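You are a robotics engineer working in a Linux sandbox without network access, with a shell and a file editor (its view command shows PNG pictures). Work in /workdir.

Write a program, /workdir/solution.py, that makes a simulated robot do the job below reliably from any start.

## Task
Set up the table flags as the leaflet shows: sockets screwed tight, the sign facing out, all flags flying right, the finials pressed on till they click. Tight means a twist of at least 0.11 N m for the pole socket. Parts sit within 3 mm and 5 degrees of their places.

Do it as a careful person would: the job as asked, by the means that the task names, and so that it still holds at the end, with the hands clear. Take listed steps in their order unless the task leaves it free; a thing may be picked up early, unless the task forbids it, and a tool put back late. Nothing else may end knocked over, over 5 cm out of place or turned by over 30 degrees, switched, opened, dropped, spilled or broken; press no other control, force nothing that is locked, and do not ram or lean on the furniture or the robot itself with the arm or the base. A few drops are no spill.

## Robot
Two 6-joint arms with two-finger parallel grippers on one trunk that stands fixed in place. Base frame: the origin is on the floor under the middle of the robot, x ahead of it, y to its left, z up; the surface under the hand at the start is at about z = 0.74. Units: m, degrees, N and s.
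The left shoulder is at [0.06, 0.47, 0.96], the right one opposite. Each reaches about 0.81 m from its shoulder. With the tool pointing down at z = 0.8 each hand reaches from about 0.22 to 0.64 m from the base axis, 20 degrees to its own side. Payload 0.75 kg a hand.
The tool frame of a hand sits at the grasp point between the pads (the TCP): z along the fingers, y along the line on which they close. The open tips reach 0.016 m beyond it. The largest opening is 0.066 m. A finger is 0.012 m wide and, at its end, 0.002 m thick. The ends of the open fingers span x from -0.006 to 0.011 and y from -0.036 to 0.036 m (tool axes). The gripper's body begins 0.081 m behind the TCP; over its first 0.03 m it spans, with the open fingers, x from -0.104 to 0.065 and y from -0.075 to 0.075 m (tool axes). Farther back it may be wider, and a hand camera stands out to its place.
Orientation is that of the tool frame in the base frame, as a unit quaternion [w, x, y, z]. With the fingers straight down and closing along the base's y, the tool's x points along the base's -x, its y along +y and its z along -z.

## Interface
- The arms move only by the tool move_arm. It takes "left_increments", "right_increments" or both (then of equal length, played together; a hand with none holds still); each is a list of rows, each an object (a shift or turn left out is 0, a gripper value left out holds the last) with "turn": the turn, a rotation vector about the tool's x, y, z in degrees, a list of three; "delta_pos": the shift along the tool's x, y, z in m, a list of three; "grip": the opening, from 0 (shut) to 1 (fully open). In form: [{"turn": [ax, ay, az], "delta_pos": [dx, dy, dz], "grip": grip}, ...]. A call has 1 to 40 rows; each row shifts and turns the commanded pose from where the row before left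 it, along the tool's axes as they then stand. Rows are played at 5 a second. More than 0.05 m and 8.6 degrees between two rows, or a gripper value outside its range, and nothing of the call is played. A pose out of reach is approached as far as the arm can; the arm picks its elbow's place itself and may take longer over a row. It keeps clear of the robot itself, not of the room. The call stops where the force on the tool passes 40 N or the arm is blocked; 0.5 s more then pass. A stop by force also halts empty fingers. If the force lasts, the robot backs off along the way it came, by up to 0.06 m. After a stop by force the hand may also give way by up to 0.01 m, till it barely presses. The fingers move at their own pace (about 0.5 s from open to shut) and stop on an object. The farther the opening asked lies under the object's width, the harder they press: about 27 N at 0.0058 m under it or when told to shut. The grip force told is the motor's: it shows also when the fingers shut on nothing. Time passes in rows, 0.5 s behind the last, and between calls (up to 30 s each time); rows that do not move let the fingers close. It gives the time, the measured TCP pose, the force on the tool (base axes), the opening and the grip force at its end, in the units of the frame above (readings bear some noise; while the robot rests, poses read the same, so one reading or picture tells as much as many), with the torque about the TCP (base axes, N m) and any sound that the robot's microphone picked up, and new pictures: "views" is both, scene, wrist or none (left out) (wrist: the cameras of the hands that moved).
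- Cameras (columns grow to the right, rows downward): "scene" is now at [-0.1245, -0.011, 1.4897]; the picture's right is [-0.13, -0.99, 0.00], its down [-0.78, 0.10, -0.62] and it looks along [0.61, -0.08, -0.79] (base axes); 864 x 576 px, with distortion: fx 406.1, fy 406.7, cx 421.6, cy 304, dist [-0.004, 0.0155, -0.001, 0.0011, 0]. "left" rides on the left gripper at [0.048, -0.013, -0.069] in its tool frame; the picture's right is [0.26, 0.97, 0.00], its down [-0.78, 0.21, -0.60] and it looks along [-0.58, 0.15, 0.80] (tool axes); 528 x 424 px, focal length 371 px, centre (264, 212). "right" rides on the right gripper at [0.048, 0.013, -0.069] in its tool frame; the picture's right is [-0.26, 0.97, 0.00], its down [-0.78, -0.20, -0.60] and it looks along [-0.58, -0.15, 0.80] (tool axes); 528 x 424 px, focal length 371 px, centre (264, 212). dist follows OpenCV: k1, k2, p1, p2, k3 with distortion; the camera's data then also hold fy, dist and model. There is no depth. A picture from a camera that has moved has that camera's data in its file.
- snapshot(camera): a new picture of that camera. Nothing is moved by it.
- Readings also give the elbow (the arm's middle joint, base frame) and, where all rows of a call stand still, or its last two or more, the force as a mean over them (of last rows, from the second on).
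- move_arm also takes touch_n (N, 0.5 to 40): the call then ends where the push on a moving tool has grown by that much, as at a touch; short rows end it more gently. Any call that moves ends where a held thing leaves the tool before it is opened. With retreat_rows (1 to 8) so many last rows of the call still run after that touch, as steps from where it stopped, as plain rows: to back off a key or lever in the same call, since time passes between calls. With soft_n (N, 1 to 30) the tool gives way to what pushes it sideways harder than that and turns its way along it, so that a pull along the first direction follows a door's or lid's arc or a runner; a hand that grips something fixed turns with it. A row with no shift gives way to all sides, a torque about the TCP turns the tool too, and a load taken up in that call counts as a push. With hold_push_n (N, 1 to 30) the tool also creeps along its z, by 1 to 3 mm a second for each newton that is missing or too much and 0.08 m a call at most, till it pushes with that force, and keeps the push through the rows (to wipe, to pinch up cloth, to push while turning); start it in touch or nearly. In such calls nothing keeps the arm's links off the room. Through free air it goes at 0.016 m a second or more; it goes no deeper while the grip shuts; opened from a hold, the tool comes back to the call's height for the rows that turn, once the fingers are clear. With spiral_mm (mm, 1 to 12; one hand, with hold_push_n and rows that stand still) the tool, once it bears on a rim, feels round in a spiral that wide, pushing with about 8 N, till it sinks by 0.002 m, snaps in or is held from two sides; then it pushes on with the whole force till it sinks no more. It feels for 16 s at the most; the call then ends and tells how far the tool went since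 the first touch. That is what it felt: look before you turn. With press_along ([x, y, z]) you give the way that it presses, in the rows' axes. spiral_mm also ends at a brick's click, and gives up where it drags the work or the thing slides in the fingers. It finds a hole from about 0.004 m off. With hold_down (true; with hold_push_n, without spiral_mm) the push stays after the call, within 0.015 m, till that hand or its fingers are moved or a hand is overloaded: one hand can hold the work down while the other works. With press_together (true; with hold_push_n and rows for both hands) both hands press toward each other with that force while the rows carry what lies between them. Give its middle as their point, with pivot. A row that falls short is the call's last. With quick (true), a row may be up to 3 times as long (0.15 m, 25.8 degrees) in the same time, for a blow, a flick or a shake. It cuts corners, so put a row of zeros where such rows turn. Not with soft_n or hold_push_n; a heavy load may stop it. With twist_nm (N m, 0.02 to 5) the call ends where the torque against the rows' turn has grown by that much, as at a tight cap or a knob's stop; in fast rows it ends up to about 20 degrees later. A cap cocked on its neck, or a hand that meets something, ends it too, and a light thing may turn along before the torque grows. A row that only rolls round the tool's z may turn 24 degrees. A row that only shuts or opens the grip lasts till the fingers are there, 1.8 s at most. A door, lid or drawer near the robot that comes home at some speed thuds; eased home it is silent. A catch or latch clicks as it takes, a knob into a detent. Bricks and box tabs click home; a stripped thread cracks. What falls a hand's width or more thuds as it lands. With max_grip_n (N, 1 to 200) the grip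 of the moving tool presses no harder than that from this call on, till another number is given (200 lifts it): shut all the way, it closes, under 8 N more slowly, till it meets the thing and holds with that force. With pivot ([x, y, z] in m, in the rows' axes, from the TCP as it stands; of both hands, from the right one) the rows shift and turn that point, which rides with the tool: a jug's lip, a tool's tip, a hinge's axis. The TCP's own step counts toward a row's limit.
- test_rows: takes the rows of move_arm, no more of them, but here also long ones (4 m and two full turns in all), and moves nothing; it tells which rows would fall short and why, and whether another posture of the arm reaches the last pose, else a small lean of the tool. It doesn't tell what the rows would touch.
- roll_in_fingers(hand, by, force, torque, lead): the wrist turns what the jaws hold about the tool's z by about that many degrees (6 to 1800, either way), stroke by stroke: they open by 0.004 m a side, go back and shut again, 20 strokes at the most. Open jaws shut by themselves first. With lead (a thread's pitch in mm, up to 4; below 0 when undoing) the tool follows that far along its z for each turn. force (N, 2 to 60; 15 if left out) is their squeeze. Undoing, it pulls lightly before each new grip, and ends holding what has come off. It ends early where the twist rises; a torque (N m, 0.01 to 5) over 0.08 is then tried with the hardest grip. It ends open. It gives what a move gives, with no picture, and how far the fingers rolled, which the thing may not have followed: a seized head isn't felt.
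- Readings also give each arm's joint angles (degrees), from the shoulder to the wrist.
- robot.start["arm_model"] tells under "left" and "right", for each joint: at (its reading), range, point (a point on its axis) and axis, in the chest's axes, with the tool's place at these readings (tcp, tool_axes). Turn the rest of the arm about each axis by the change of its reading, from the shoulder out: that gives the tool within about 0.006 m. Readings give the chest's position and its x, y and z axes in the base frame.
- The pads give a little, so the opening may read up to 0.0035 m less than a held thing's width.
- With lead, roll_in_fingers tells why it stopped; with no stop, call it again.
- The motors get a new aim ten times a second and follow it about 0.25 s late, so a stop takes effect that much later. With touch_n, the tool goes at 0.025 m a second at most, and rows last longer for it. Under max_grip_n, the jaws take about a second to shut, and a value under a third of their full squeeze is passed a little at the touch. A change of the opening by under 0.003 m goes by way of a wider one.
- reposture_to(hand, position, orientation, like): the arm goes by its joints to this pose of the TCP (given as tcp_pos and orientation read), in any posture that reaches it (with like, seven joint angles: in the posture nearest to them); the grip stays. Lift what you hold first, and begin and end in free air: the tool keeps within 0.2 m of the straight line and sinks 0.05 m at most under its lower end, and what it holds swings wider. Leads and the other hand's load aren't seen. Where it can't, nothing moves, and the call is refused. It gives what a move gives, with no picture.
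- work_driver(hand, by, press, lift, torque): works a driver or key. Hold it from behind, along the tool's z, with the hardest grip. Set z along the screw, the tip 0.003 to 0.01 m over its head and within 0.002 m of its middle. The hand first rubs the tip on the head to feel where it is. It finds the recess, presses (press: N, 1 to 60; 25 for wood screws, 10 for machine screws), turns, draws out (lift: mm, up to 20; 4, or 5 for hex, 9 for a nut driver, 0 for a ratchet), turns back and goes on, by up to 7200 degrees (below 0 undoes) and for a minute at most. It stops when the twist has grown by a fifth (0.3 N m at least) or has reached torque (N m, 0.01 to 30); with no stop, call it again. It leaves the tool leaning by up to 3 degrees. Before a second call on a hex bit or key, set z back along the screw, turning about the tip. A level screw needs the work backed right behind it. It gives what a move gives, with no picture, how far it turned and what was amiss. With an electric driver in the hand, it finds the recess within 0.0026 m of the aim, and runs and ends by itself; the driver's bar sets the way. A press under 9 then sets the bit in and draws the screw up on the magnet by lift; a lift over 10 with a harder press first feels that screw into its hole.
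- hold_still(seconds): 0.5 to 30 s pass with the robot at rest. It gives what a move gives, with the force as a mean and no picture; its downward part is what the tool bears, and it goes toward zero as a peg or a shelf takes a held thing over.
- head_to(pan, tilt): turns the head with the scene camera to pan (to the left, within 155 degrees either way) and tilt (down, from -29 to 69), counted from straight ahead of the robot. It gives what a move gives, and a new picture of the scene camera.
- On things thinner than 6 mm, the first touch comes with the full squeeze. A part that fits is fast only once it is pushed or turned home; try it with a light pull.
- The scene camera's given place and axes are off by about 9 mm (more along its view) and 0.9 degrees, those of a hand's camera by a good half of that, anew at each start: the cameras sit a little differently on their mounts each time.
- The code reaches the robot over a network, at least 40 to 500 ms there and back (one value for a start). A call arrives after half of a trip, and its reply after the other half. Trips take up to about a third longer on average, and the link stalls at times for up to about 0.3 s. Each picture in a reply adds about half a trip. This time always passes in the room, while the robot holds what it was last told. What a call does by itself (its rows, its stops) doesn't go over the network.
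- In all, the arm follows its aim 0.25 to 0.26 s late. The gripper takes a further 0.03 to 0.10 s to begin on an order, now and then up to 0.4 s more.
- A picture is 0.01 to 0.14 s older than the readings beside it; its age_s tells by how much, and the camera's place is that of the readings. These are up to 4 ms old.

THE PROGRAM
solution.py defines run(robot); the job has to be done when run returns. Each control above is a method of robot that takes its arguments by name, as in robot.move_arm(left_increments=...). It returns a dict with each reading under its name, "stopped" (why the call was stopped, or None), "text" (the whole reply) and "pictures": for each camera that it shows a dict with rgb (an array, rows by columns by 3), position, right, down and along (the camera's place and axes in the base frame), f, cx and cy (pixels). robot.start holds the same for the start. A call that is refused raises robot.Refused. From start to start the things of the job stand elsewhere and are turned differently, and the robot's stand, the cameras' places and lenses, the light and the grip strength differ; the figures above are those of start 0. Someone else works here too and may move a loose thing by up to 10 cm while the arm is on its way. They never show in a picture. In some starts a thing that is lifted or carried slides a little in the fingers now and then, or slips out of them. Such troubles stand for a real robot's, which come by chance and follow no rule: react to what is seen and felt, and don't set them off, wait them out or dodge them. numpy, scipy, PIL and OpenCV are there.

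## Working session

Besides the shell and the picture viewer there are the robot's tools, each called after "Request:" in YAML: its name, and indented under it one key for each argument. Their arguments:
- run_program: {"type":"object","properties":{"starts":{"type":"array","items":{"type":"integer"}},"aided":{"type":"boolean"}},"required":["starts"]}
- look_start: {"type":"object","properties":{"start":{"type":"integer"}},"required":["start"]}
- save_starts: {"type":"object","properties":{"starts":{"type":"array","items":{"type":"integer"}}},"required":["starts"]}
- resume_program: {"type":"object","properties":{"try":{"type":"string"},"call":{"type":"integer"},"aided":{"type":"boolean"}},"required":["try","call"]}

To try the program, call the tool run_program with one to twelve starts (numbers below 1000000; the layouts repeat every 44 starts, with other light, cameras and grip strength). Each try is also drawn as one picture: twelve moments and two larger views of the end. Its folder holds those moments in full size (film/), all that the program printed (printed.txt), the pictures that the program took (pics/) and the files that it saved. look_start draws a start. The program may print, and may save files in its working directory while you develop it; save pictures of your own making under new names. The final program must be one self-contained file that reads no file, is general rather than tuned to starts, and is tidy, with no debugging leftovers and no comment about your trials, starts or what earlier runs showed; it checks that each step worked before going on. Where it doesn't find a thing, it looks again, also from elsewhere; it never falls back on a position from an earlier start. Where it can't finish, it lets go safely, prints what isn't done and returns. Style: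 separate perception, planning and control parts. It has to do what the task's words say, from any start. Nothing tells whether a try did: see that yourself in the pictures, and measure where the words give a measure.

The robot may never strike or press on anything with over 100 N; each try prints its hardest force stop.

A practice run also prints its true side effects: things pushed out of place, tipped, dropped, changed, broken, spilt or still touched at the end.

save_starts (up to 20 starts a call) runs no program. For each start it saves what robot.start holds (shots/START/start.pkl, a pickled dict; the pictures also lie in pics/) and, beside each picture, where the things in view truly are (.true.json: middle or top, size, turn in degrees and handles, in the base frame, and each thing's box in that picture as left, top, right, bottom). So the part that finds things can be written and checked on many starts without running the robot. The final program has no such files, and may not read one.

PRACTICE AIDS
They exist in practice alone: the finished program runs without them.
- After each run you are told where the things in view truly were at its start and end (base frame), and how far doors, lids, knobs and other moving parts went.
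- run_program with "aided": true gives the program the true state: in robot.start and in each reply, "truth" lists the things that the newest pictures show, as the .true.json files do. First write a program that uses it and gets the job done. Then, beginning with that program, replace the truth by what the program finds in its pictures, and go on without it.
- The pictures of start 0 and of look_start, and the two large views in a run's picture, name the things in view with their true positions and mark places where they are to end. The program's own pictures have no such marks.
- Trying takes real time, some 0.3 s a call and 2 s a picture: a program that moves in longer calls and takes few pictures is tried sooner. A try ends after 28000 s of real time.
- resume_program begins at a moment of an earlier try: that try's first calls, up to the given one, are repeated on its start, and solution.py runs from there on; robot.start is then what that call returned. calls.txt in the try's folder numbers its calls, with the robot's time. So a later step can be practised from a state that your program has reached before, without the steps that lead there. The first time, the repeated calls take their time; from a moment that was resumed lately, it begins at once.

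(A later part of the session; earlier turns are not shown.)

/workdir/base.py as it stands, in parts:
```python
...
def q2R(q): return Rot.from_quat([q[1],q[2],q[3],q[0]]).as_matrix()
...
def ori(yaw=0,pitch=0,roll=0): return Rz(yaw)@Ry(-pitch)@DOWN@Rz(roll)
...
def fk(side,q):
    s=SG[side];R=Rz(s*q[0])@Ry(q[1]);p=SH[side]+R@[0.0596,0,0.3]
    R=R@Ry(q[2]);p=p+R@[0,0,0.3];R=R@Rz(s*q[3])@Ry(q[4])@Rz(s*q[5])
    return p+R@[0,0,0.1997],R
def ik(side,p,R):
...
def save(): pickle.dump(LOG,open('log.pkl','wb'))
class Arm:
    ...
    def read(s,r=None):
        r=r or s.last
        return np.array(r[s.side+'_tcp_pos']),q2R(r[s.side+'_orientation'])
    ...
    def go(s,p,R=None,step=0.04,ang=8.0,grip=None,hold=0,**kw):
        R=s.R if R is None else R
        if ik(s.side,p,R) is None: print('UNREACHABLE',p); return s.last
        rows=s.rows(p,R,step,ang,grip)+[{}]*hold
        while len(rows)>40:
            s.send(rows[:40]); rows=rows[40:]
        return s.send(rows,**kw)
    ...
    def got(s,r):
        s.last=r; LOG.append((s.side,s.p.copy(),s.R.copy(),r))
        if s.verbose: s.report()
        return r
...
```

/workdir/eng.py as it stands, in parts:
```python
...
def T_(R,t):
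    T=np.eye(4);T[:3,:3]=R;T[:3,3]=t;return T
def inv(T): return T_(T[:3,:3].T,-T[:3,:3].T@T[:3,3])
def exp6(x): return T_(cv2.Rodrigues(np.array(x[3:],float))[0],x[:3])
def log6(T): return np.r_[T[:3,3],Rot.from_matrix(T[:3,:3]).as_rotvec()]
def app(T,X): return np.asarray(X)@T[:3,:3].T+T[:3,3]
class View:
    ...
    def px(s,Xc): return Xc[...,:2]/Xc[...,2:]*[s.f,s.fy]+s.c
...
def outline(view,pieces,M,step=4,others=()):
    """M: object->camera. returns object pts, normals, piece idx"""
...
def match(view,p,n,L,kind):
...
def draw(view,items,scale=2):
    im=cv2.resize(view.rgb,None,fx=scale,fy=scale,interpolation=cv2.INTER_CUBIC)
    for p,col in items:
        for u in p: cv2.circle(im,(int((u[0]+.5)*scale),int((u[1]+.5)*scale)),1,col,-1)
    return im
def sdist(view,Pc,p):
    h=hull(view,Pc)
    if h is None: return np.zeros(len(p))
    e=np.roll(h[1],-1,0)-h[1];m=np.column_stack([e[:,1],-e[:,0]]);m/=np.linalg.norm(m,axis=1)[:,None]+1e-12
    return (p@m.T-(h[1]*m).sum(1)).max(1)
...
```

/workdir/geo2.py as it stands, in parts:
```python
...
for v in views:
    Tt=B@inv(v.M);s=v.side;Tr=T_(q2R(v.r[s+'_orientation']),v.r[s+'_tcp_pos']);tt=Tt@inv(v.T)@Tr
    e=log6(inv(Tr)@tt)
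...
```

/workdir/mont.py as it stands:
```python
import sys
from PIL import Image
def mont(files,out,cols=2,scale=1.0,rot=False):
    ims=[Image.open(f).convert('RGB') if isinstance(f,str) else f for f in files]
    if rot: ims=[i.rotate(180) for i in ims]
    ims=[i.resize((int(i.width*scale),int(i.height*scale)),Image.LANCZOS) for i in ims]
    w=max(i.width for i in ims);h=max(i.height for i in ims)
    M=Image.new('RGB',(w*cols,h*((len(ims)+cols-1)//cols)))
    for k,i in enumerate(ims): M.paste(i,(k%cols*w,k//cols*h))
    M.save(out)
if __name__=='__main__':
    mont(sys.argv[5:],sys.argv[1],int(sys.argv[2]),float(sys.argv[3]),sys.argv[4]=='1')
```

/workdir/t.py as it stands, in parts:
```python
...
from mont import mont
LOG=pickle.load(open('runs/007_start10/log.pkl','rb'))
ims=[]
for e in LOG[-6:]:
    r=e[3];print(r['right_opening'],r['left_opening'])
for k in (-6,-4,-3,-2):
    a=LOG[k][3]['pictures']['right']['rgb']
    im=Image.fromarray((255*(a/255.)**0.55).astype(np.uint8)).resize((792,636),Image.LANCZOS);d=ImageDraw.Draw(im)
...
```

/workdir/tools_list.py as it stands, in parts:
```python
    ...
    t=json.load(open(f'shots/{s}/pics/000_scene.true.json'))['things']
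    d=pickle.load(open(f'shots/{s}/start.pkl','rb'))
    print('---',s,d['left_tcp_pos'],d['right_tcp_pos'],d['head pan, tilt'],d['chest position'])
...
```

View /workdir/v/a.png

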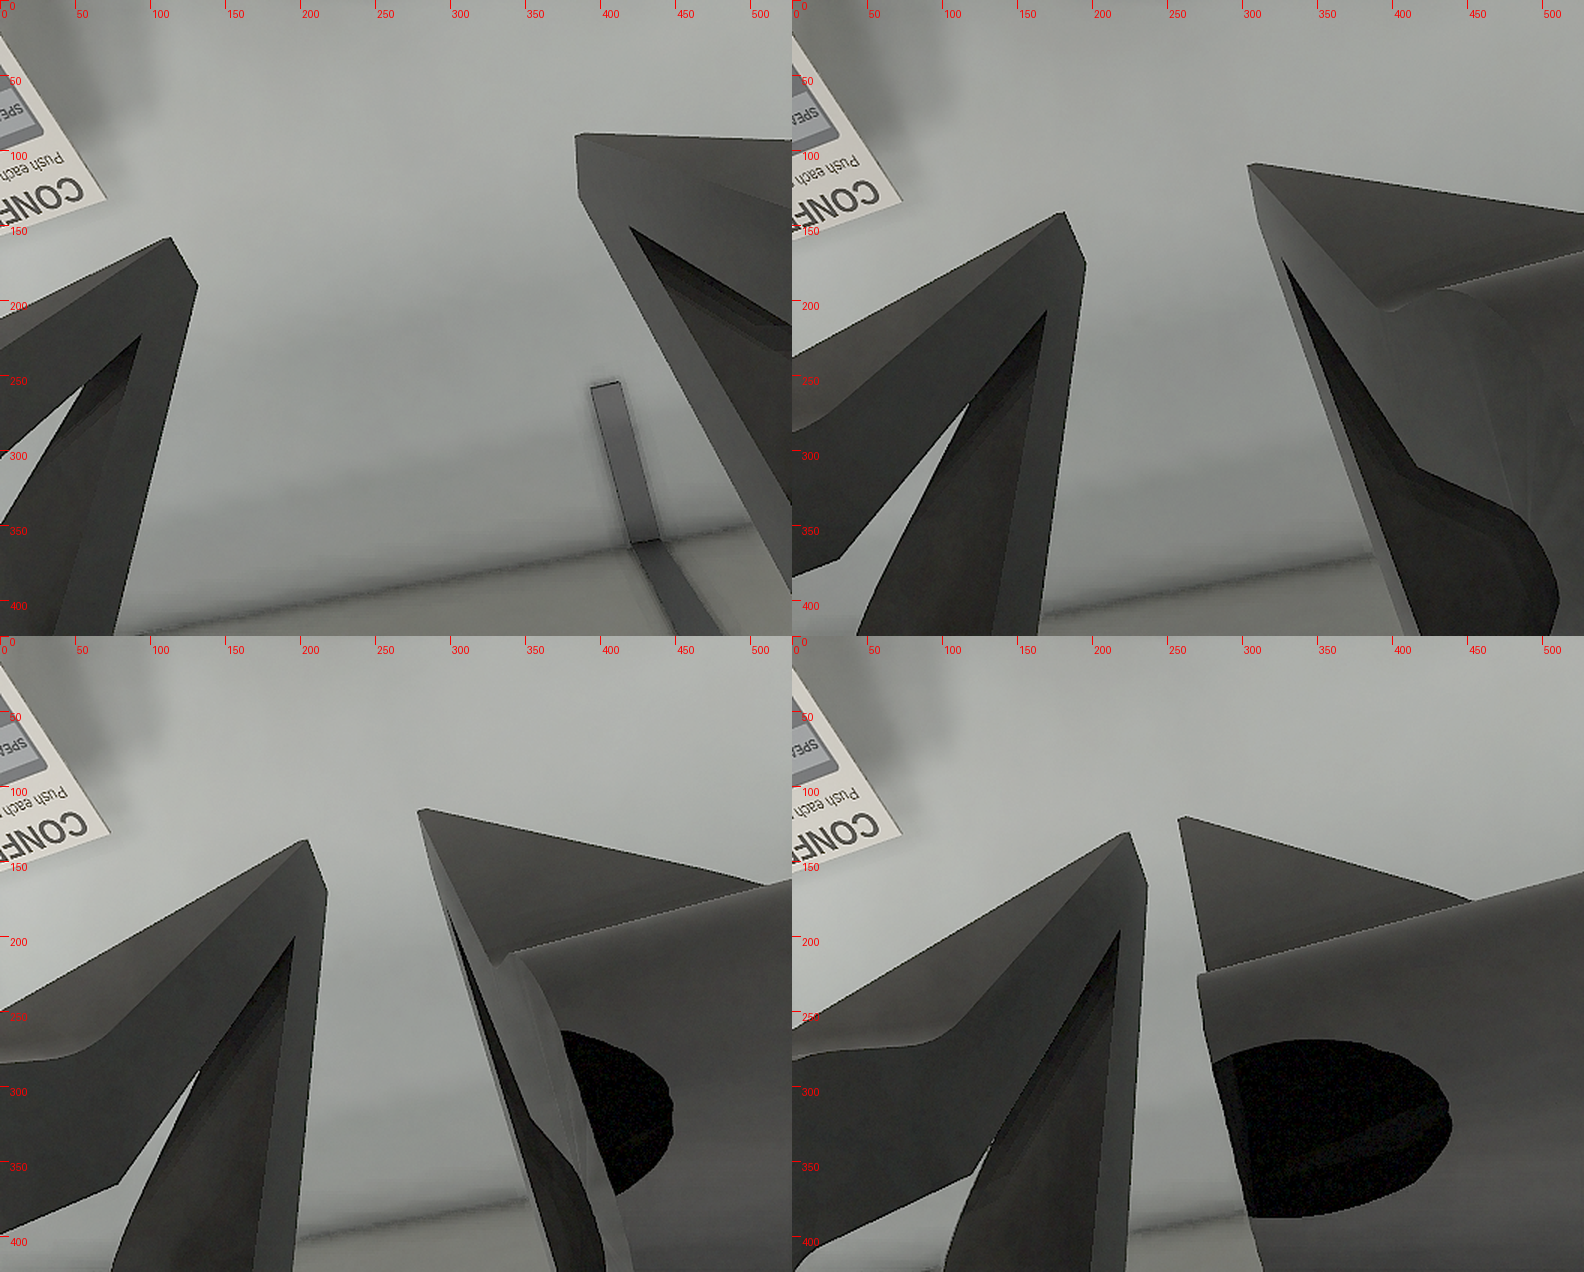

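```bash
cd /workdir; cat > fing.py <<'E'
from eng import *
from PIL import Image
from mont import mont
F=dict(xa=.006,xb=-.006,t=.002,ia=.016,ib=-.016,oax=.014,oay=.022,obx=-.014,oby=.022,gap=0.0)
def finger(F,op,s):
    P=np.array([[F['xa'],0,.016],[F['xb'],0,.016],[F['xa'],F['t'],.016],[F['xb'],F['t'],.016],[F['ia'],0,-.035],[F['ib'],0,-.035],[F['oax'],F['oay'],-.035],[F['obx'],F['oby'],-.035]])
    return (P+[0,op/2+F['gap'],0])*[1,s,1]
def mk(r,side):
    v=View(r['pictures'][side]);v.op=r[side+'_opening'];v.side=side
    v.M0=inv(v.T)@T_(q2R(r[side+'_orientation']),r[side+'_tcp_pos']);return v
def edges(v,F,M,L):
    d=[]
    for s in(-1,1):
        x,n,_=outline(v,[finger(F,v.op,s)],M,3)
        ok=x[:,2]>-.022
        x,n=x[ok],n[ok];p=v.px(app(M,x));o,w=match(v,p,n,L,'dark');d.append((s,(p+o[:,None]*n)[w>.3]))
    return d
if __name__=='__main__':
  LOG=pickle.load(open('runs/007_start10/log.pkl','rb'))
  groups=[[mk(LOG[k][3],s) for k in(-6,-5,-4,-3)] for s in('left','right')]
  keys=[k for k in F if k not in('xa','xb')]
  def solve(groups,Ms,sch,keys):
    for L in sch:
        g=np.array([F[k] for k in keys]);ng=len(g)
        data=[[edges(v,F,M,L) for v in vs] for vs,M in zip(groups,Ms)]
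        for it in range(3):
            H=np.zeros((ng+6*len(groups),)*2);b=np.zeros(len(H));H[:ng,:ng]=np.eye(ng)/.003**2;rr=[]
            for j,vs in enumerate(groups):
                def res(x,g):
                    M=exp6(x)@Ms[j];Fk=dict(F,**dict(zip(keys,g)))
                    return np.concatenate([sdist(v,app(M,finger(Fk,v.op,s)),q) for v,d in zip(vs,data[j]) for s,q in d]+[log6(M@inv(vs[0].M0))/np.array([.003]*3+[.006]*3)])
                z=np.zeros(6);r=res(z,g);rr.append(r[:-6])
                J=np.column_stack([(res(z,g+e*1e-6)-r)/1e-6 for e in np.eye(ng)]+[(res(e*1e-6,g)-r)/1e-6 for e in np.eye(6)])
                w=1/(1+(r/(L*.3))**2)/max(1,L/3)**2;w[-6:]=1;ix=np.r_[:ng,ng+6*j:ng+6*j+6]
                H[np.ix_(ix,ix)]+=J.T@(J*w[:,None]);b[ix]-=J.T@(w*r)
            dx=np.linalg.solve(H,b);g=g+dx[:ng]
            for j in range(len(Ms)): Ms[j]=exp6(dx[ng+6*j:ng+6*j+6])@Ms[j]
        F.update(zip(keys,g))
    print(np.median(np.abs(np.concatenate(rr))),{k:round(float(x)*1000,2) for k,x in F.items()});return [np.median(np.abs(r)) for r in rr]
  Ms=[g[0].M0.copy() for g in groups]
  solve(groups,Ms,(50,40,30,20,14,9,6,4,3,3),keys)
  for g,M in zip(groups,Ms): e=log6(M@inv(g[0].M0));print(e[:3]*1000,np.degrees(e[3:]))
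  g2=[[mk(pickle.load(open(f'shots/{s}/start.pkl','rb')),sd)] for s in range(0,48,2) for sd in('left','right')]
  M2=[g[0].M0.copy() for g in g2]
  rs=solve(g2,M2,(40,30,20,14,9,6,4,3),[]);print(np.round(rs,2))
  ok=[i for i in range(len(g2)) if rs[i]<.5]
  allg=groups+[g2[i] for i in ok];allM=Ms+[M2[i] for i in ok]
  solve(allg,allM,(4,3,3,2.5),keys)
  E=np.array([log6(inv(g[0].M0)@M) for g,M in zip(allg,allM)])*([1000]*3+[57.3]*3);print(E.mean(0),E.std(0))
  E=np.array([log6(M@inv(g[0].M0)) for g,M in zip(allg,allM)])*([1000]*3+[57.3]*3);print(E.mean(0),E.std(0))
  print(np.mean([inv(g[0].M0) for g in allg if g[0].side=='right'],0).round(5))
  mont([Image.fromarray(draw(v,[(v.px(app(M,outline(v,[finger(F,v.op,s) for s in(-1,1)],M)[0])),(255,0,0))])) for vs,M in zip(groups,allM) for v in vs[::3]],'v/a.png',2,.5)
E
python3 fing.py
```

```text
0.46177063010451747 {'xa': 6.0, 'xb': -6.0, 't': -1.72, 'ia': 8.4, 'ib': -14.24, 'oax': 17.75, 'oay': 17.99, 'obx': -12.28, 'oby': 22.06, 'gap': 2.65}
[ -2.058    5.3754 -12.4031] [-0.172  -0.4736  1.2481]
[-2.8068 -4.2641 -4.4851] [ 0.0265 -1.0122 -0.0766]
0.2558754954874871 {'xa': 6.0, 'xb': -6.0, 't': -1.72, 'ia': 8.4, 'ib': -14.24, 'oax': 17.75, 'oay': 17.99, 'obx': -12.28, 'oby': 22.06, 'gap': 2.65}
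[0.43 0.27 0.22 0.23 0.24 0.12 0.31 0.18 0.28 1.15 0.62 0.28 0.2  0.27 0.37 0.19 0.26 0.27 0.23 0.17 0.31 0.26 0.22 0.19 0.52 0.29 0.31 0.24 0.33 0.25 0.23 0.39 0.26 0.19 0.21 0.18 0.33 0.25 0.27
 0.34 0.21 0.24 0.16 0.21 0.4  0.35 0.29 0.14]
0.23271455395601492 {'xa': 6.0, 'xb': -6.0, 't': -0.54, 'ia': 21.45, 'ib': -14.48, 'oax': 18.65, 'oay': 14.49, 'obx': -12.28, 'oby': 22.06, 'gap': 2.97}
[ 0.1713  0.3231  4.0335 -0.0369  0.0705  0.087 ] [4.3902 3.2051 6.5577 1.0631 0.3687 0.429 ]
[ 0.2133 -2.6831  3.2425 -0.179  -0.0311  0.0854] [2.8162 3.0302 7.2085 0.3926 0.9727 0.5687]
[[-0.2562 -0.7756 -0.5769  0.0478]
 [ 0.9666 -0.2058 -0.1525  0.0126]
 [-0.0004 -0.5967  0.8025 -0.0699]
 [ 0.      0.      0.      1.    ]]
```

View /workdir/v/a.png

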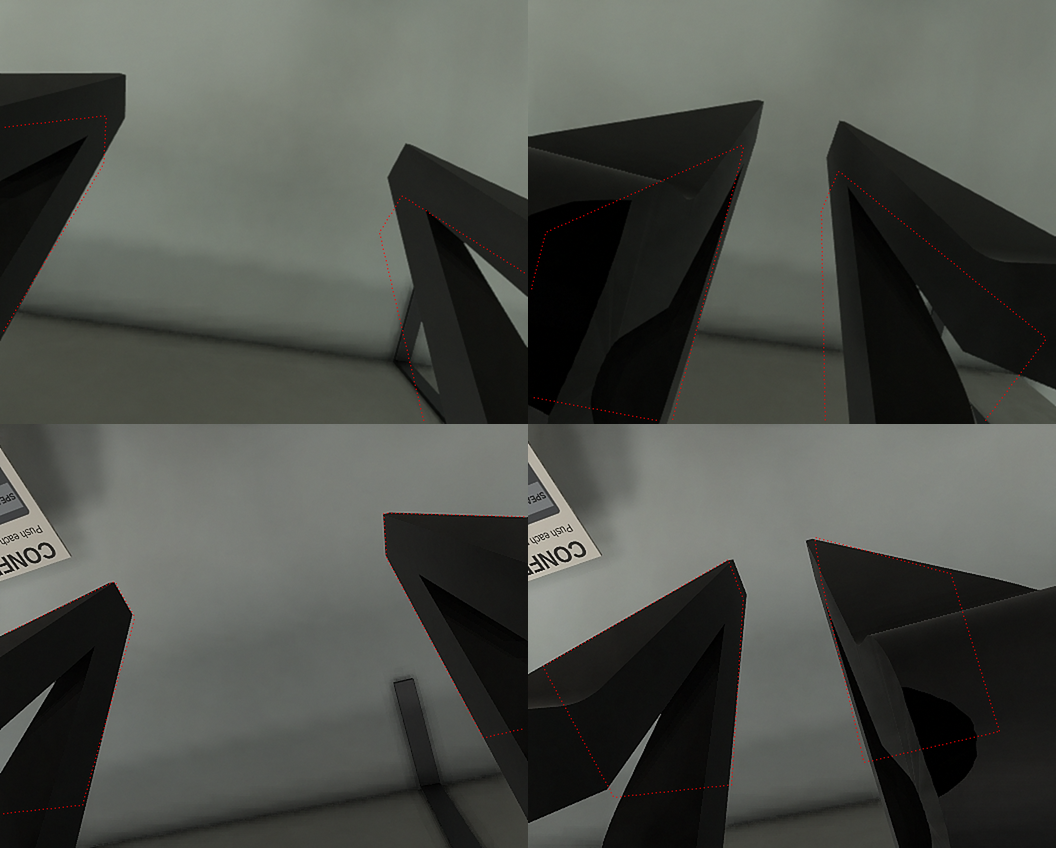

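```bash
cd /workdir; cat > fing2.py <<'E'
from fing import *
from scipy.optimize import least_squares
F.update(xa=.010,xb=-.002,ia=.02,ib=-.012,oax=.02,obx=-.01,oay=.02,oby=.02)
LOG=pickle.load(open('runs/007_start10/log.pkl','rb'))
groups=[[mk(LOG[k][3],s) for k in(-6,-5,-4,-3)] for s in('left','right')]
def cont(v):
    g=v.img.sum(2);m=(g<190).astype(np.uint8);m=cv2.morphologyEx(m,cv2.MORPH_OPEN,np.ones((2,2)))
    out=[]
    for c in cv2.findContours(m,cv2.RETR_EXTERNAL,cv2.CHAIN_APPROX_NONE)[0]:
        if cv2.contourArea(c)<8000: continue
        c=c[:,0].astype(float);s=1 if c[:,0].mean()>264 else -1
        ok=(c[:,0]>3)&(c[:,0]<524)&(c[:,1]<420);c=c[ok]
        tip=c[np.argmax(c@[-s*.5,-1])]
        c=c[np.linalg.norm(c-tip,axis=1)<130][::3];out.append((s,c))
    return out
D=[[cont(v) for v in vs] for vs in groups]
keys=[k for k in F if k not in('gap',)];g0=np.array([F[k] for k in keys])
def res(x):
    Fk=dict(F,**dict(zip(keys,x[12:])));r=[]
    for j,vs in enumerate(groups):
        M=exp6(x[6*j:6*j+6])@vs[0].M0
        r+=[sdist(v,app(M,finger(Fk,v.op,s)),q) for v,d in zip(vs,D[j]) for s,q in d]
        r.append(x[6*j:6*j+6]/np.array([.003]*3+[.006]*3))
    return np.concatenate(r+[(x[12:]-g0)/.01])
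x=least_squares(res,np.r_[np.zeros(12),g0],x_scale=1e-3,loss='soft_l1',f_scale=2).x
F.update(zip(keys,x[12:]));print(x*1000,np.median(np.abs(res(x))))
Ms=[exp6(x[6*j:6*j+6])@groups[j][0].M0 for j in(0,1)]
def solve(groups,Ms,sch,keys):
    for L in sch:
        g=np.array([F[k] for k in keys]);ng=len(g)
        data=[[edges(v,F,M,L) for v in vs] for vs,M in zip(groups,Ms)]
        for it in range(3):
            H=np.zeros((ng+6*len(groups),)*2);b=np.zeros(len(H));H[:ng,:ng]=np.eye(ng)/.003**2;rr=[]
            for j,vs in enumerate(groups):
                def res(x,g):
                    M=exp6(x)@Ms[j];Fk=dict(F,**dict(zip(keys,g)))
                    return np.concatenate([sdist(v,app(M,finger(Fk,v.op,s)),q) for v,d in zip(vs,data[j]) for s,q in d]+[log6(M@inv(vs[0].M0))/np.array([.003]*3+[.006]*3)])
                z=np.zeros(6);r=res(z,g);rr.append(r[:-6])
                J=np.column_stack([(res(z,g+e*1e-6)-r)/1e-6 for e in np.eye(ng)]+[(res(e*1e-6,g)-r)/1e-6 for e in np.eye(6)])
                w=1/(1+(r/(L*.3))**2)/max(1,L/3)**2;w[-6:]=1;ix=np.r_[:ng,ng+6*j:ng+6*j+6]
                H[np.ix_(ix,ix)]+=J.T@(J*w[:,None]);b[ix]-=J.T@(w*r)
            dx=np.linalg.solve(H,b);g=g+dx[:ng]
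            for j in range(len(Ms)): Ms[j]=exp6(dx[ng+6*j:ng+6*j+6])@Ms[j]
        F.update(zip(keys,g))
    print(np.median(np.abs(np.concatenate(rr))),{k:round(float(x)*1000,2) for k,x in F.items()});return [np.mean(np.minimum(2,np.abs(r))) for r in rr]
keys=list(F)
solve(groups,Ms,(4,3,3),keys)
g2=[[mk(pickle.load(open(f'shots/{s}/start.pkl','rb')),sd)] for s in range(0,48) for sd in('left','right')]
def coarse(v):
    Lg=lum(v.img);best=None
    for dz in np.arange(-.012,.0121,.003):
        M=exp6([0,0,dz,0,0,0])@v.M0
        X,n,_=outline(v,[finger(F,v.op,s) for s in(-1,1)],M,6);ok=X[:,2]>-.012;Xc=app(M,X[ok]);n=n[ok]
        d=np.array([[a,b,0] for a in np.arange(-.01,.0101,.0007) for b in np.arange(-.01,.0101,.0007)])
        p=v.px(Xc[None]+d[:,None]).astype(np.float32)
        f=lambda q:cv2.remap(Lg,q[...,0].astype(np.float32),q[...,1].astype(np.float32),1,borderMode=cv2.BORDER_REPLICATE)
        sc=np.clip(f(p+3*n)-f(p-3*n),-.2,.5).mean(1);k=sc.argmax()
        if best is None or sc[k]>best[0]: best=(sc[k],exp6(np.r_[d[k],0,0,0])@M)
    return best[1]
M2=[coarse(g[0]) for g in g2]
rs=solve(g2,M2,(6,4,3),[]);print(np.round(rs,2))
ok=[i for i in range(len(g2)) if rs[i]<.45]
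allg=groups+[g2[i] for i in ok];allM=Ms+[M2[i] for i in ok]
solve(allg,allM,(4,3,3,2.5,2.5),keys)
E=np.array([log6(inv(g[0].M0)@M) for g,M in zip(allg,allM)])*([1000]*3+[57.3]*3);print(E.mean(0),E.std(0))
E=np.array([log6(M@inv(g[0].M0)) for g,M in zip(allg,allM)])*([1000]*3+[57.3]*3);print(E.mean(0),E.std(0))
mont([Image.fromarray(draw(v,[(v.px(app(M,outline(v,[finger(F,v.op,s) for s in(-1,1)],M)[0])),(255,0,0))])) for vs,M in zip(groups,allM) for v in vs[::3]],'v/a.png',2,.4)
E
python3 fing2.py
```

```text
[  82.564    -0.1238   15.4259   -2.7146   -5.9776   48.8233   29.4363 -162.0198  274.903    36.9205  -26.7531   23.5486   -8.8212  -26.3107   93.1551   12.7702   -8.7057   12.3028   20.8054
   12.6881   10.7068] 21.80388431985625Traceback (most recent call last):
  File "/workdir/fing2.py", line 47, in <module>
    solve(groups,Ms,(4,3,3),keys)
    ~~~~~^^^^^^^^^^^^^^^^^^^^^^^^
  File "/workdir/fing2.py", line 31, in solve
    data=[[edges(v,F,M,L) for v in vs] for vs,M in zip(groups,Ms)]
           ~~~~~^^^^^^^^^
  File "/workdir/fing.py", line 16, in edges
    x,n=x[ok],n[ok];p=v.px(app(M,x));o,w=match(v,p,n,L,'dark');d.append((s,(p+o[:,None]*n)[w>.3]))
                                         ~~~~~^^^^^^^^^^^^^^^^
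  File "/workdir/eng.py", line 68, in match
    s,c=profiles(view,p,n,L)
        ~~~~~~~~^^^^^^^^^^^^
  File "/workdir/eng.py", line 62, in profiles
    acc=acc+cv2.remap(view.img,g[...,0],g[...,1],cv2.INTER_LINEAR,borderMode=cv2.BORDER_REPLICATE)
            ~~~~~~~~~^^^^^^^^^^^^^^^^^^^^^^^^^^^^^^^^^^^^^^^^^^^^^^^^^^^^^^^^^^^^^^^^^^^^^^^^^^^^^
cv2.error: OpenCV(4.12.0) /io/opencv/modules/imgproc/src/imgwarp.cpp:1703: error: (-215:Assertion failed) !_map1.empty() in function 'remap'
```

View /workdir/v/a.png

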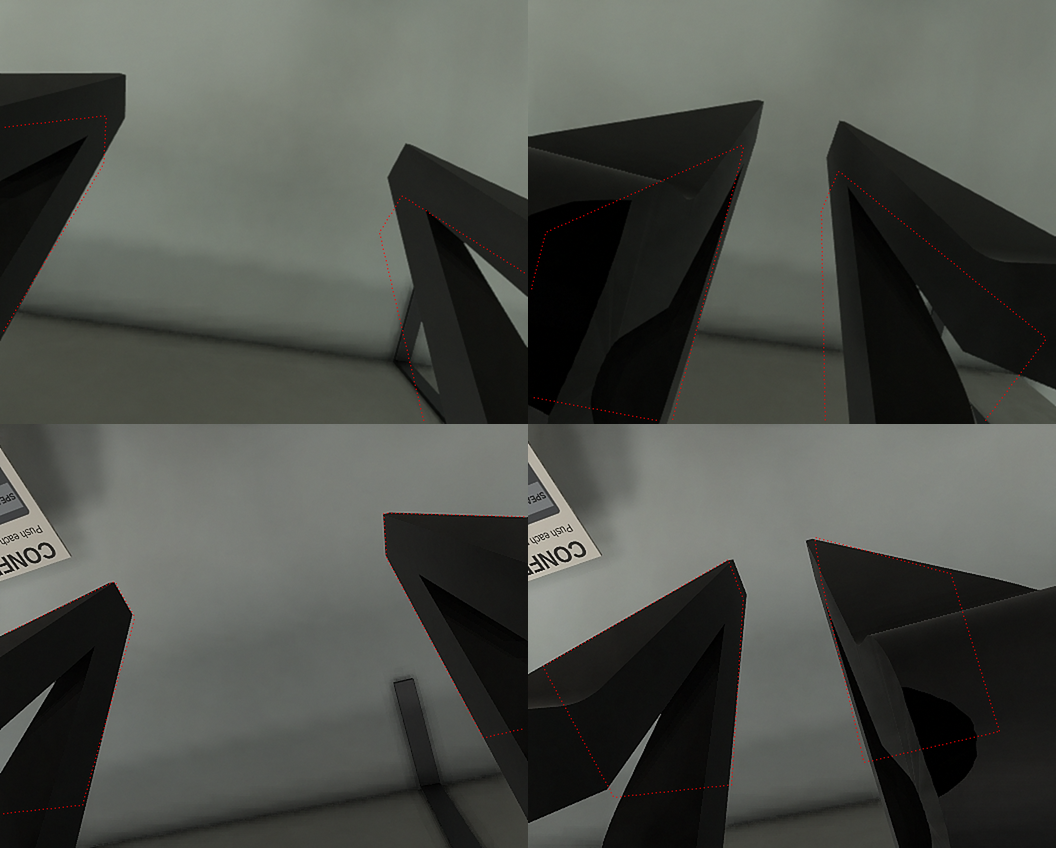

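```bash
cd /workdir; sed -i 's/m=(g<190).astype(np.uint8);/m=(g<175).astype(np.uint8);m[290:]=0;/; s/c\[:,1\]<420/c[:,1]<286/' fing2.py; python3 fing2.py
```

```text
[ -2.0247   0.7036  -6.0166   2.1107   7.6454  -8.1599  -1.0873   2.7429  -2.9228  -3.915   -8.6884   1.547   14.3719   4.3654   1.1889  -2.6551  -2.655   24.9442  22.4048 -10.      20.    ] 0.6733836636072681
0.24291102659489638 {'xa': 15.14, 'xb': 4.83, 't': 1.23, 'ia': -3.48, 'ib': -3.65, 'oax': 26.0, 'oay': 20.64, 'obx': -10.0, 'oby': 20.0, 'gap': 0.51}
0.2514476759393176 {'xa': 15.14, 'xb': 4.83, 't': 1.23, 'ia': -3.48, 'ib': -3.65, 'oax': 26.0, 'oay': 20.64, 'obx': -10.0, 'oby': 20.0, 'gap': 0.51}
[0.6  0.35 0.26 0.68 0.37 0.13 0.4  0.44 0.49 0.46 0.39 0.59 0.37 0.45 0.24 0.56 0.36 0.27 0.3  0.5  0.44 0.66 0.45 0.5  0.56 0.49 0.5  0.25 0.31 0.29 0.38 0.38 0.28 0.64 0.26 0.46 0.4  0.67 0.31
 0.5  0.3  0.28 0.38 0.51 0.54 0.39 0.29 0.55 0.38 0.47 0.29 0.5  0.46 0.4  0.44 0.29 0.19 0.41 0.3  0.23 0.33 0.48 0.25 0.44 0.51 0.55 0.32 0.51 0.4  0.44 0.36 0.42 0.46 0.27 0.22 0.56 0.46 0.43
 0.33 0.42 0.25 0.22 0.25 0.44 0.42 0.24 0.45 0.4  0.37 0.23 0.48 0.27 0.36 0.38 0.39 0.36]
0.15248935056888513 {'xa': 7.84, 'xb': -2.57, 't': 1.32, 'ia': -0.67, 'ib': -11.36, 'oax': 20.8, 'oay': 14.59, 'obx': -10.0, 'oby': 20.0, 'gap': 1.0}
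[ 0.1206  0.3904  2.2508 -0.2609  0.037  -0.1091] [3.9554 2.9986 4.1465 1.3879 0.4794 0.5474]
[-0.1027 -1.9959  1.6839 -0.3065  0.2574  0.056 ] [3.535  2.5603 4.7056 0.4824 1.3757 0.4985]
```

```bash
cd /workdir; cat > fing3.py <<'E'
import fing
from fing import *
src=open('fing2.py').read()
F.clear();F.update(xa=.008,xb=-.0025,za=.016,zb=.016,t=.0013,ia=.02,ib=-.011,oax=.02,oay=.018,gap=0.0005,gap2=0.)
def finger(F,op,s):
    P=np.array([[F['xa'],0,F['za']],[F['xb'],0,F['zb']],[F['xa'],F['t'],F['za']],[F['xb'],F['t'],F['zb']],[F['ia'],F['gap2'],-.035],[F['ib'],F['gap2'],-.035],[F['oax'],F['oay'],-.035],[-.008,.018,-.035]])
    return (P+[0,op/2+F['gap'],0])*[1,s,1]
fing.finger=finger
exec(src[src.index('def solve'):src.index('keys=list(F)')]);exec(src[src.index('def coarse'):src.index('M2=[coarse')])
LOG=pickle.load(open('runs/007_start10/log.pkl','rb'))
groups=[[mk(LOG[k][3],s) for k in(-6,-5,-4,-3)] for s in('left','right')]
Ms=[coarse(g[0]) for g in groups];keys=list(F)
solve(groups,Ms,(14,10,8,6,4,3,3),keys)
for g,M in zip(groups,Ms): e=log6(M@inv(g[0].M0));print(e[:3]*1000,np.degrees(e[3:]))
g2=[[mk(pickle.load(open(f'shots/{s}/start.pkl','rb')),sd)] for s in range(0,48) for sd in('left','right')]
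for rnd in range(2):
    M2=[coarse(g[0]) for g in g2]
    rs=solve(g2,M2,(6,4,3),[]);print(np.percentile(rs,[10,50,90,100]))
    ok=[i for i in range(len(g2)) if rs[i]<np.percentile(rs,85)]
    allg=groups*3+[g2[i] for i in ok];allM=Ms*3+[M2[i] for i in ok]
    solve(allg,allM,(4,3,3,2.5,2.5),keys);Ms=allM[:2]
    E=np.array([log6(M@inv(g[0].M0)) for g,M in zip(allg,allM)])*([1000]*3+[57.3]*3)
    for sd in('left','right'): k=[g[0].side==sd for g in allg];print(E[k].mean(0).round(2),E[k].std(0).round(2))
mont([Image.fromarray(draw(v,[(v.px(app(M,outline(v,[finger(F,v.op,s) for s in(-1,1)],M)[0])),(255,0,0))])) for vs,M in zip(allg[4:10],allM[4:10]) for v in vs[::3]],'v/a.png',4,.42)
E
python3 fing3.py
```

```text
0.13363049948421235 {'xa': 15.57, 'xb': 5.55, 'za': 12.24, 'zb': 12.12, 't': 1.76, 'ia': 23.79, 'ib': -11.48, 'oax': 24.74, 'oay': 22.67, 'gap': 0.0, 'gap2': 4.66}
[-1.0275 -0.6606 -1.3584] [ 0.5158 -0.3138 -0.6436]
[-2.293   0.953   1.5407] [-0.3049  0.0405  0.2255]
0.08038934114983931 {'xa': 15.57, 'xb': 5.55, 'za': 12.24, 'zb': 12.12, 't': 1.76, 'ia': 23.79, 'ib': -11.48, 'oax': 24.74, 'oay': 22.67, 'gap': 0.0, 'gap2': 4.66}
[0.1022 0.1289 0.2513 0.5173]
0.0829685794930981 {'xa': 9.76, 'xb': -0.25, 'za': 14.38, 'zb': 14.36, 't': 1.77, 'ia': 22.97, 'ib': -17.81, 'oax': 19.58, 'oay': 23.42, 'gap': 0.02, 'gap2': 4.8}
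[ 0.52 -0.3   0.86  0.01 -0.12 -0.01] [2.77 3.25 5.13 0.32 0.2  0.32]
[-0.51  0.68 -0.78  0.04  0.08  0.  ] [3.49 2.88 5.69 0.23 0.24 0.28]
0.0751521975861067 {'xa': 9.76, 'xb': -0.25, 'za': 14.38, 'zb': 14.36, 't': 1.77, 'ia': 22.97, 'ib': -17.81, 'oax': 19.58, 'oay': 23.42, 'gap': 0.02, 'gap2': 4.8}
[0.0957 0.1223 0.206  0.4472]
0.08352707987043573 {'xa': 9.4, 'xb': -0.6, 'za': 14.93, 'zb': 14.92, 't': 1.77, 'ia': 22.76, 'ib': -18.4, 'oax': 19.32, 'oay': 23.71, 'gap': 0.02, 'gap2': 4.87}
[ 0.41 -0.32  0.61  0.02 -0.14 -0.01] [2.76 3.24 5.69 0.32 0.2  0.32]
[-0.36  0.57 -0.59  0.03  0.07  0.  ] [3.52 2.99 6.24 0.22 0.23 0.28]
```

```bash
cd /workdir
cat > solution.py <<'E'
import sys; sys.path.insert(0,'/workdir')
from base import *
def run(robot):
    L=Arm(robot,'left');R=Arm(robot,'right');L.verbose=R.verbose=False
    L.go([0.3,0.4,1.1],ori(0,0))
    for p,o in (([0.45,-0.05,0.87],ori(45,35)),([0.35,-0.2,0.9],ori(20,10))):
        R.go(p,o)
        for k in range(3): R.got(robot.hold_still(seconds=1.5))
        q=ik('right',R.p,R.R)
        for d in [.3]*7+[-.3]*12+[0,0]+[2,0,-1,0,.5,0]:
            q=q+d*np.array([1,1,-1,1,1,1]);R.go(*fk('right',q))
        for k in range(2): R.got(robot.hold_still(seconds=3))
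    save()
E
```

```text
(no output)
```

Request:
run_program:
  starts: [7]
  aided: true

```text
start 7: the program ran to its end; ended at 76 s after 67 calls; force stops 0; side effects: none; picture: runs/008_start7/film.png
truly, at the start (base frame, m): flag pole middle [0.488, 0.23, 0.839], turned -90.0 degrees; teal flag middle [0.338, -0.317, 0.784], turned -90.0 degrees; flag pole middle [0.488, 0.292, 0.839], turned -90.0 degrees; orange flag middle [0.488, -0.317, 0.784], turned -90.0 degrees; flag pole middle [0.488, 0.354, 0.839], turned -90.0 degrees; purple flag middle [0.413, -0.317, 0.784], turned -90.0 degrees; welcome sign middle [0.303, -0.08, 0.766], turned -90.0 degrees; pole socket middle [0.389, 0.208, 0.77], turned -34.0 degrees; ball finial middle [0.299, 0.206, 0.763], turned -172.0 degrees; pole socket middle [0.429, 0.273, 0.77], turned -104.0 degrees; ball finial middle [0.253, 0.255, 0.763], turned -18.0 degrees; pole socket middle [0.354, 0.387, 0.77], turned -91.0 degrees; ball finial middle [0.264, 0.334, 0.763], turned 109.0 degrees; flag board middle [0.388, 0.0, 0.759], turned -90.0 degrees; flag plinth middle [0.448, 0.0, 0.765], turned -90.0 degrees
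truly, at the end (base frame, m): flag pole middle [0.488, 0.23, 0.839], turned -90.0 degrees; teal flag middle [0.338, -0.317, 0.784], turned -90.0 degrees; flag pole middle [0.488, 0.292, 0.839], turned -90.0 degrees; orange flag middle [0.488, -0.317, 0.784], turned -90.0 degrees; flag pole middle [0.488, 0.354, 0.839], turned -90.0 degrees; purple flag middle [0.413, -0.317, 0.784], turned -90.0 degrees; welcome sign middle [0.303, -0.08, 0.766], turned -90.0 degrees; pole socket middle [0.389, 0.208, 0.77], turned -34.0 degrees; ball finial middle [0.299, 0.206, 0.763], turned -172.0 degrees; pole socket middle [0.429, 0.273, 0.77], turned -104.0 degrees; ball finial middle [0.253, 0.255, 0.763], turned -18.0 degrees; pole socket middle [0.354, 0.387, 0.77], turned -91.0 degrees; ball finial middle [0.264, 0.334, 0.763], turned 109.0 degrees; flag board middle [0.388, 0.0, 0.759], turned -90.0 degrees; flag plinth middle [0.448, 0.0, 0.765], turned -90.0 degrees; flag leaflet middle [0.715, 0.039, 0.873], turned -77.0 degrees
```

```bash
cd /workdir; cat > t.py <<'E'
from base import *
import glob
LOG=pickle.load(open(sorted(glob.glob('runs/*'))[-1]+'/log.pkl','rb'))
for i,(s,p,R,r) in enumerate(LOG[1:]):
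    if i>33 and i%2: continue
    qc=ik(s,p,R);qm=ik(s,r[s+'_tcp_pos'],q2R(r[s+'_orientation']))
    print(r['time_s'],qc[0].round(1),(qm-qc).round(2),r[s+'_ft_force'])
E
python3 t.py
```

```text
3.8 47.7 [ 0.33 -0.54 -0.32  0.16  0.44  0.39] [0.2, 2.0, 2.6]
5.9 47.7 [ 0.27 -0.43 -0.16  0.59  0.05  0.13] [-0.3, 0.2, 3.3]
8.0 47.7 [ 0.24 -0.41 -0.14  0.76  0.1  -0.05] [0.2, 0.5, 3.2]
10.0 47.7 [ 0.21 -0.35 -0.13  0.79  0.04 -0.1 ] [-0.8, -0.5, 2.7]
10.9 48.0 [-0.02 -0.34  0.08  0.12 -0.15  0.02] [-3.3, -3.8, 2.7]
11.7 48.3 [-0.18 -0.4   0.46 -0.1  -0.21  0.26] [-4.7, -6.4, 1.5]
12.6 48.6 [-0.18 -0.33  0.19  0.15  0.48  0.27] [-6.8, -7.7, 1.1]
13.4 48.9 [-0.28 -0.45  0.47  0.35  0.13 -0.32] [-5.1, -7.2, 1.3]
14.2 49.2 [-0.23 -0.6   0.65  0.13 -0.09 -0.08] [-6.3, -8.5, 0.9]
15.1 49.5 [-0.2  -0.54  0.55  0.28  0.08 -0.09] [-7.1, -8.3, 1.3]
15.9 49.8 [-0.3  -0.49  0.49  0.54 -0.16 -0.46] [-5.5, -8.5, 1.0]
16.7 49.5 [-0.01 -0.14  0.1   1.48  0.32 -0.94] [-6.0, -5.8, 0.1]
17.5 49.2 [ 0.37  0.11 -0.09  0.33  0.15  0.14] [0.3, 2.5, -0.4]
18.3 48.9 [ 0.4   0.42 -0.49  0.48  0.28  0.13] [4.1, 5.5, 0.2]
19.1 48.6 [ 0.52  0.76 -0.61 -0.04  0.42  0.36] [5.9, 7.1, -1.9]
19.9 48.3 [ 0.33  1.06 -0.18  0.55 -0.07 -0.13] [7.1, 9.4, -1.9]
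20.8 48.0 [ 0.36  1.09 -0.31  0.08 -0.05  0.2 ] [7.0, 8.5, -3.8]
21.6 47.7 [ 0.25  1.18 -0.46  1.19  0.24 -0.56] [6.9, 8.3, -3.7]
22.4 47.4 [ 0.38  1.14 -0.42  0.99  0.04 -0.23] [6.4, 9.2, -4.2]
23.1 47.1 [ 0.52  1.23 -0.69  0.11  0.35  0.43] [7.5, 9.4, -3.6]
23.9 46.8 [ 0.27  1.29 -0.66  1.    0.46 -0.55] [6.9, 7.9, -3.9]
24.7 46.5 [ 0.5   1.29 -0.64  0.57  0.32 -0.16] [8.1, 9.7, -4.0]
25.5 46.2 [ 0.3   1.2  -0.54  1.    0.3  -0.49] [7.9, 9.5, -4.1]
26.3 46.2 [ 0.29  1.19 -0.52  1.01  0.29 -0.51] [7.6, 9.8, -3.1]
27.1 46.2 [ 0.28  1.17 -0.5   1.03  0.3  -0.53] [7.2, 9.4, -2.8]
27.9 48.2 [-0.28 -0.3  -0.    0.4   0.7  -0.77] [-6.4, -7.8, 0.8]
28.7 48.2 [-0.25 -0.27  0.01  0.52  0.59 -0.73] [-7.2, -8.2, 2.1]
29.5 47.2 [ 0.45  0.69 -0.72  0.31  0.5   0.06] [4.8, 5.8, -2.2]
30.3 47.2 [ 0.44  0.66 -0.64 -0.04  0.4   0.32] [4.5, 4.4, -1.1]
31.1 47.7 [-0.05  0.19 -0.22 -0.21  0.34  0.14] [-2.5, -2.3, 0.6]
31.9 47.7 [-0.05  0.19 -0.22 -0.21  0.34  0.14] [-1.6, -1.6, -0.3]
35.5 47.7 [-0.03  0.2  -0.27 -0.23  0.38  0.17] [-1.6, -1.7, 0.0]
39.1 47.7 [-0.01  0.2  -0.3  -0.26  0.4   0.22] [-0.3, -1.4, -0.1]
40.6 45.1 [ 0.31  0.84 -0.56  0.27 -0.34 -0.4 ] [6.3, 6.8, -1.1]
42.7 45.1 [ 0.33  0.71 -0.44  0.33 -0.07 -0.44] [5.5, 6.4, -1.8]
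46.9 45.1 [ 0.27  0.59 -0.25  0.34 -0.15 -0.49] [5.3, 5.6, -2.1]
48.5 45.7 [-0.28  0.02  0.31  0.25 -0.06 -0.06] [-0.8, -3.7, -1.9]
50.1 46.3 [-0.45 -0.45  0.42  0.33  0.15 -0.29] [-5.0, -6.5, -0.2]
51.8 46.9 [-0.19 -0.64  0.93 -0.03 -0.53 -0.27] [-5.3, -7.6, -0.5]
53.4 46.9 [-0.   -0.09  0.13  0.44 -0.31 -0.02] [0.1, 2.0, -0.4]
55.0 46.3 [ 0.44  0.46 -0.37  0.13 -0.03  0.25] [2.5, 4.2, -0.2]
56.5 45.7 [ 0.36  0.6  -0.26  0.39 -0.18  0.15] [7.0, 7.8, -1.4]
58.1 45.1 [ 0.27  0.63 -0.33  0.82 -0.12 -0.31] [6.6, 7.1, -1.8]
59.7 44.5 [ 0.29  0.66 -0.23  0.68 -0.2  -0.07] [6.7, 6.9, -1.9]
61.3 43.9 [ 0.34  0.74 -0.4   0.45 -0.01  0.12] [4.9, 6.1, -1.1]
62.9 43.6 [ 0.37  0.64 -0.24  0.56 -0.22  0.28] [4.9, 7.8, -0.9]
64.5 45.6 [-0.31 -0.83  1.05  0.23 -0.62 -0.58] [-5.0, -5.2, -0.8]
66.1 44.6 [ 0.48  0.27 -0.07  0.22 -0.    0.31] [2.1, 4.6, -0.8]
67.7 45.1 [-0.05 -0.21  0.4   0.03 -0.52 -0.15] [2.6, 1.9, 0.3]
72.0 45.1 [-0.03 -0.23  0.42  0.1  -0.42 -0.07] [-1.0, -1.6, -1.0]
```

```bash
cd /workdir
cat > solution.py <<'E'
import sys; sys.path.insert(0,'/workdir')
from base import *
def run(robot):
    L=Arm(robot,'left');R=Arm(robot,'right');L.verbose=R.verbose=False
    L.go([0.38,0.3,1.1],ori(0,0));R.go([0.4,-0.15,1.05],ori(0,0))
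    L.go([0.42,0.17,1.13],ori(-85,54),views='wrist');L.got(robot.snapshot(camera='left'))
    R.go([0.4,-0.15,1.05],ori(85,0));L.go(L.p,views='wrist')
    R.go([0.4,-0.15,1.05],ori(-90,0));L.go(L.p,views='wrist')
    R.go([0.4,-0.1,1.13],ori(90,85));L.go([0.42,0.25,1.13],views='wrist')
    save()
E
```

```text
(no output)
```

Request:
run_program:
  starts: [7]
  aided: true

```text
start 7: the program ran to its end; ended at 20 s after 10 calls; force stops 0; side effects: none; picture: runs/009_start7/film.png
truly, at the start (base frame, m): flag pole middle [0.488, 0.23, 0.839], turned -90.0 degrees; teal flag middle [0.338, -0.317, 0.784], turned -90.0 degrees; flag pole middle [0.488, 0.292, 0.839], turned -90.0 degrees; orange flag middle [0.488, -0.317, 0.784], turned -90.0 degrees; flag pole middle [0.488, 0.354, 0.839], turned -90.0 degrees; purple flag middle [0.413, -0.317, 0.784], turned -90.0 degrees; welcome sign middle [0.303, -0.08, 0.766], turned -90.0 degrees; pole socket middle [0.389, 0.208, 0.77], turned -34.0 degrees; ball finial middle [0.299, 0.206, 0.763], turned -172.0 degrees; pole socket middle [0.429, 0.273, 0.77], turned -104.0 degrees; ball finial middle [0.253, 0.255, 0.763], turned -18.0 degrees; pole socket middle [0.354, 0.387, 0.77], turned -91.0 degrees; ball finial middle [0.264, 0.334, 0.763], turned 109.0 degrees; flag board middle [0.388, 0.0, 0.759], turned -90.0 degrees; flag plinth middle [0.448, 0.0, 0.765], turned -90.0 degrees
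truly, at the end (base frame, m): flag pole middle [0.488, 0.23, 0.839], turned -90.0 degrees; teal flag middle [0.338, -0.317, 0.784], turned -90.0 degrees; flag pole middle [0.488, 0.292, 0.839], turned -90.0 degrees; orange flag middle [0.488, -0.317, 0.784], turned -90.0 degrees; flag pole middle [0.488, 0.354, 0.839], turned -90.0 degrees; purple flag middle [0.413, -0.317, 0.784], turned -90.0 degrees; welcome sign middle [0.303, -0.08, 0.766], turned -90.0 degrees; pole socket middle [0.389, 0.208, 0.77], turned -34.0 degrees; ball finial middle [0.299, 0.206, 0.763], turned -172.0 degrees; pole socket middle [0.429, 0.273, 0.77], turned -104.0 degrees; ball finial middle [0.253, 0.255, 0.763], turned -18.0 degrees; pole socket middle [0.354, 0.387, 0.77], turned -91.0 degrees; ball finial middle [0.264, 0.334, 0.763], turned 109.0 degrees; flag plinth middle [0.448, 0.0, 0.765], turned -90.0 degrees; flag board middle [0.388, 0.0, 0.759], turned -90.0 degrees; flag leaflet middle [0.715, 0.039, 0.873], turned -77.0 degrees
```

```bash
cd /workdir; cat > t.py <<'E'
from eng import *
from PIL import Image,ImageDraw
from mont import mont
import glob
LOG=pickle.load(open(sorted(glob.glob('runs/*'))[-1]+'/log.pkl','rb'))
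ims=[]
for s,p,R,r in LOG:
    if 'left' in r.get('pictures',{}) and 'right_tcp_pos' in r:
        v=View(r['pictures']['left']);M=inv(v.T)@T_(q2R(r['right_orientation']),r['right_tcp_pos'])
        v.rgb=(255*(v.rgb/255.)**0.5).astype(np.uint8)
        im=Image.fromarray(v.rgb).resize((1056,848),Image.LANCZOS).rotate(180);d=ImageDraw.Draw(im)
        ax=np.argmax(np.abs(inv(M)[:3,3]));u=[k for k in range(3) if k!=ax]
        rg=[np.arange(-.12,.081,.02),np.arange(-.08,.081,.02),np.arange(-.22,.021,.02)]
        for a in rg[u[0]]:
            for b in rg[u[1]]:
                P=np.zeros(3);P[u]=a,b;q=(np.array([527.5,423.5])-v.px(app(M,P)))*2
                d.ellipse([q[0]-1,q[1]-1,q[0]+1,q[1]+1],fill='yellow' if abs(a*b)<1e-8 else 'red')
        ims.append(im.crop((250,100,850,748)))
print(len(ims));mont(ims[-4:],'v/a.png',4,0.8)
E
python3 t.py
```

```text
4
```

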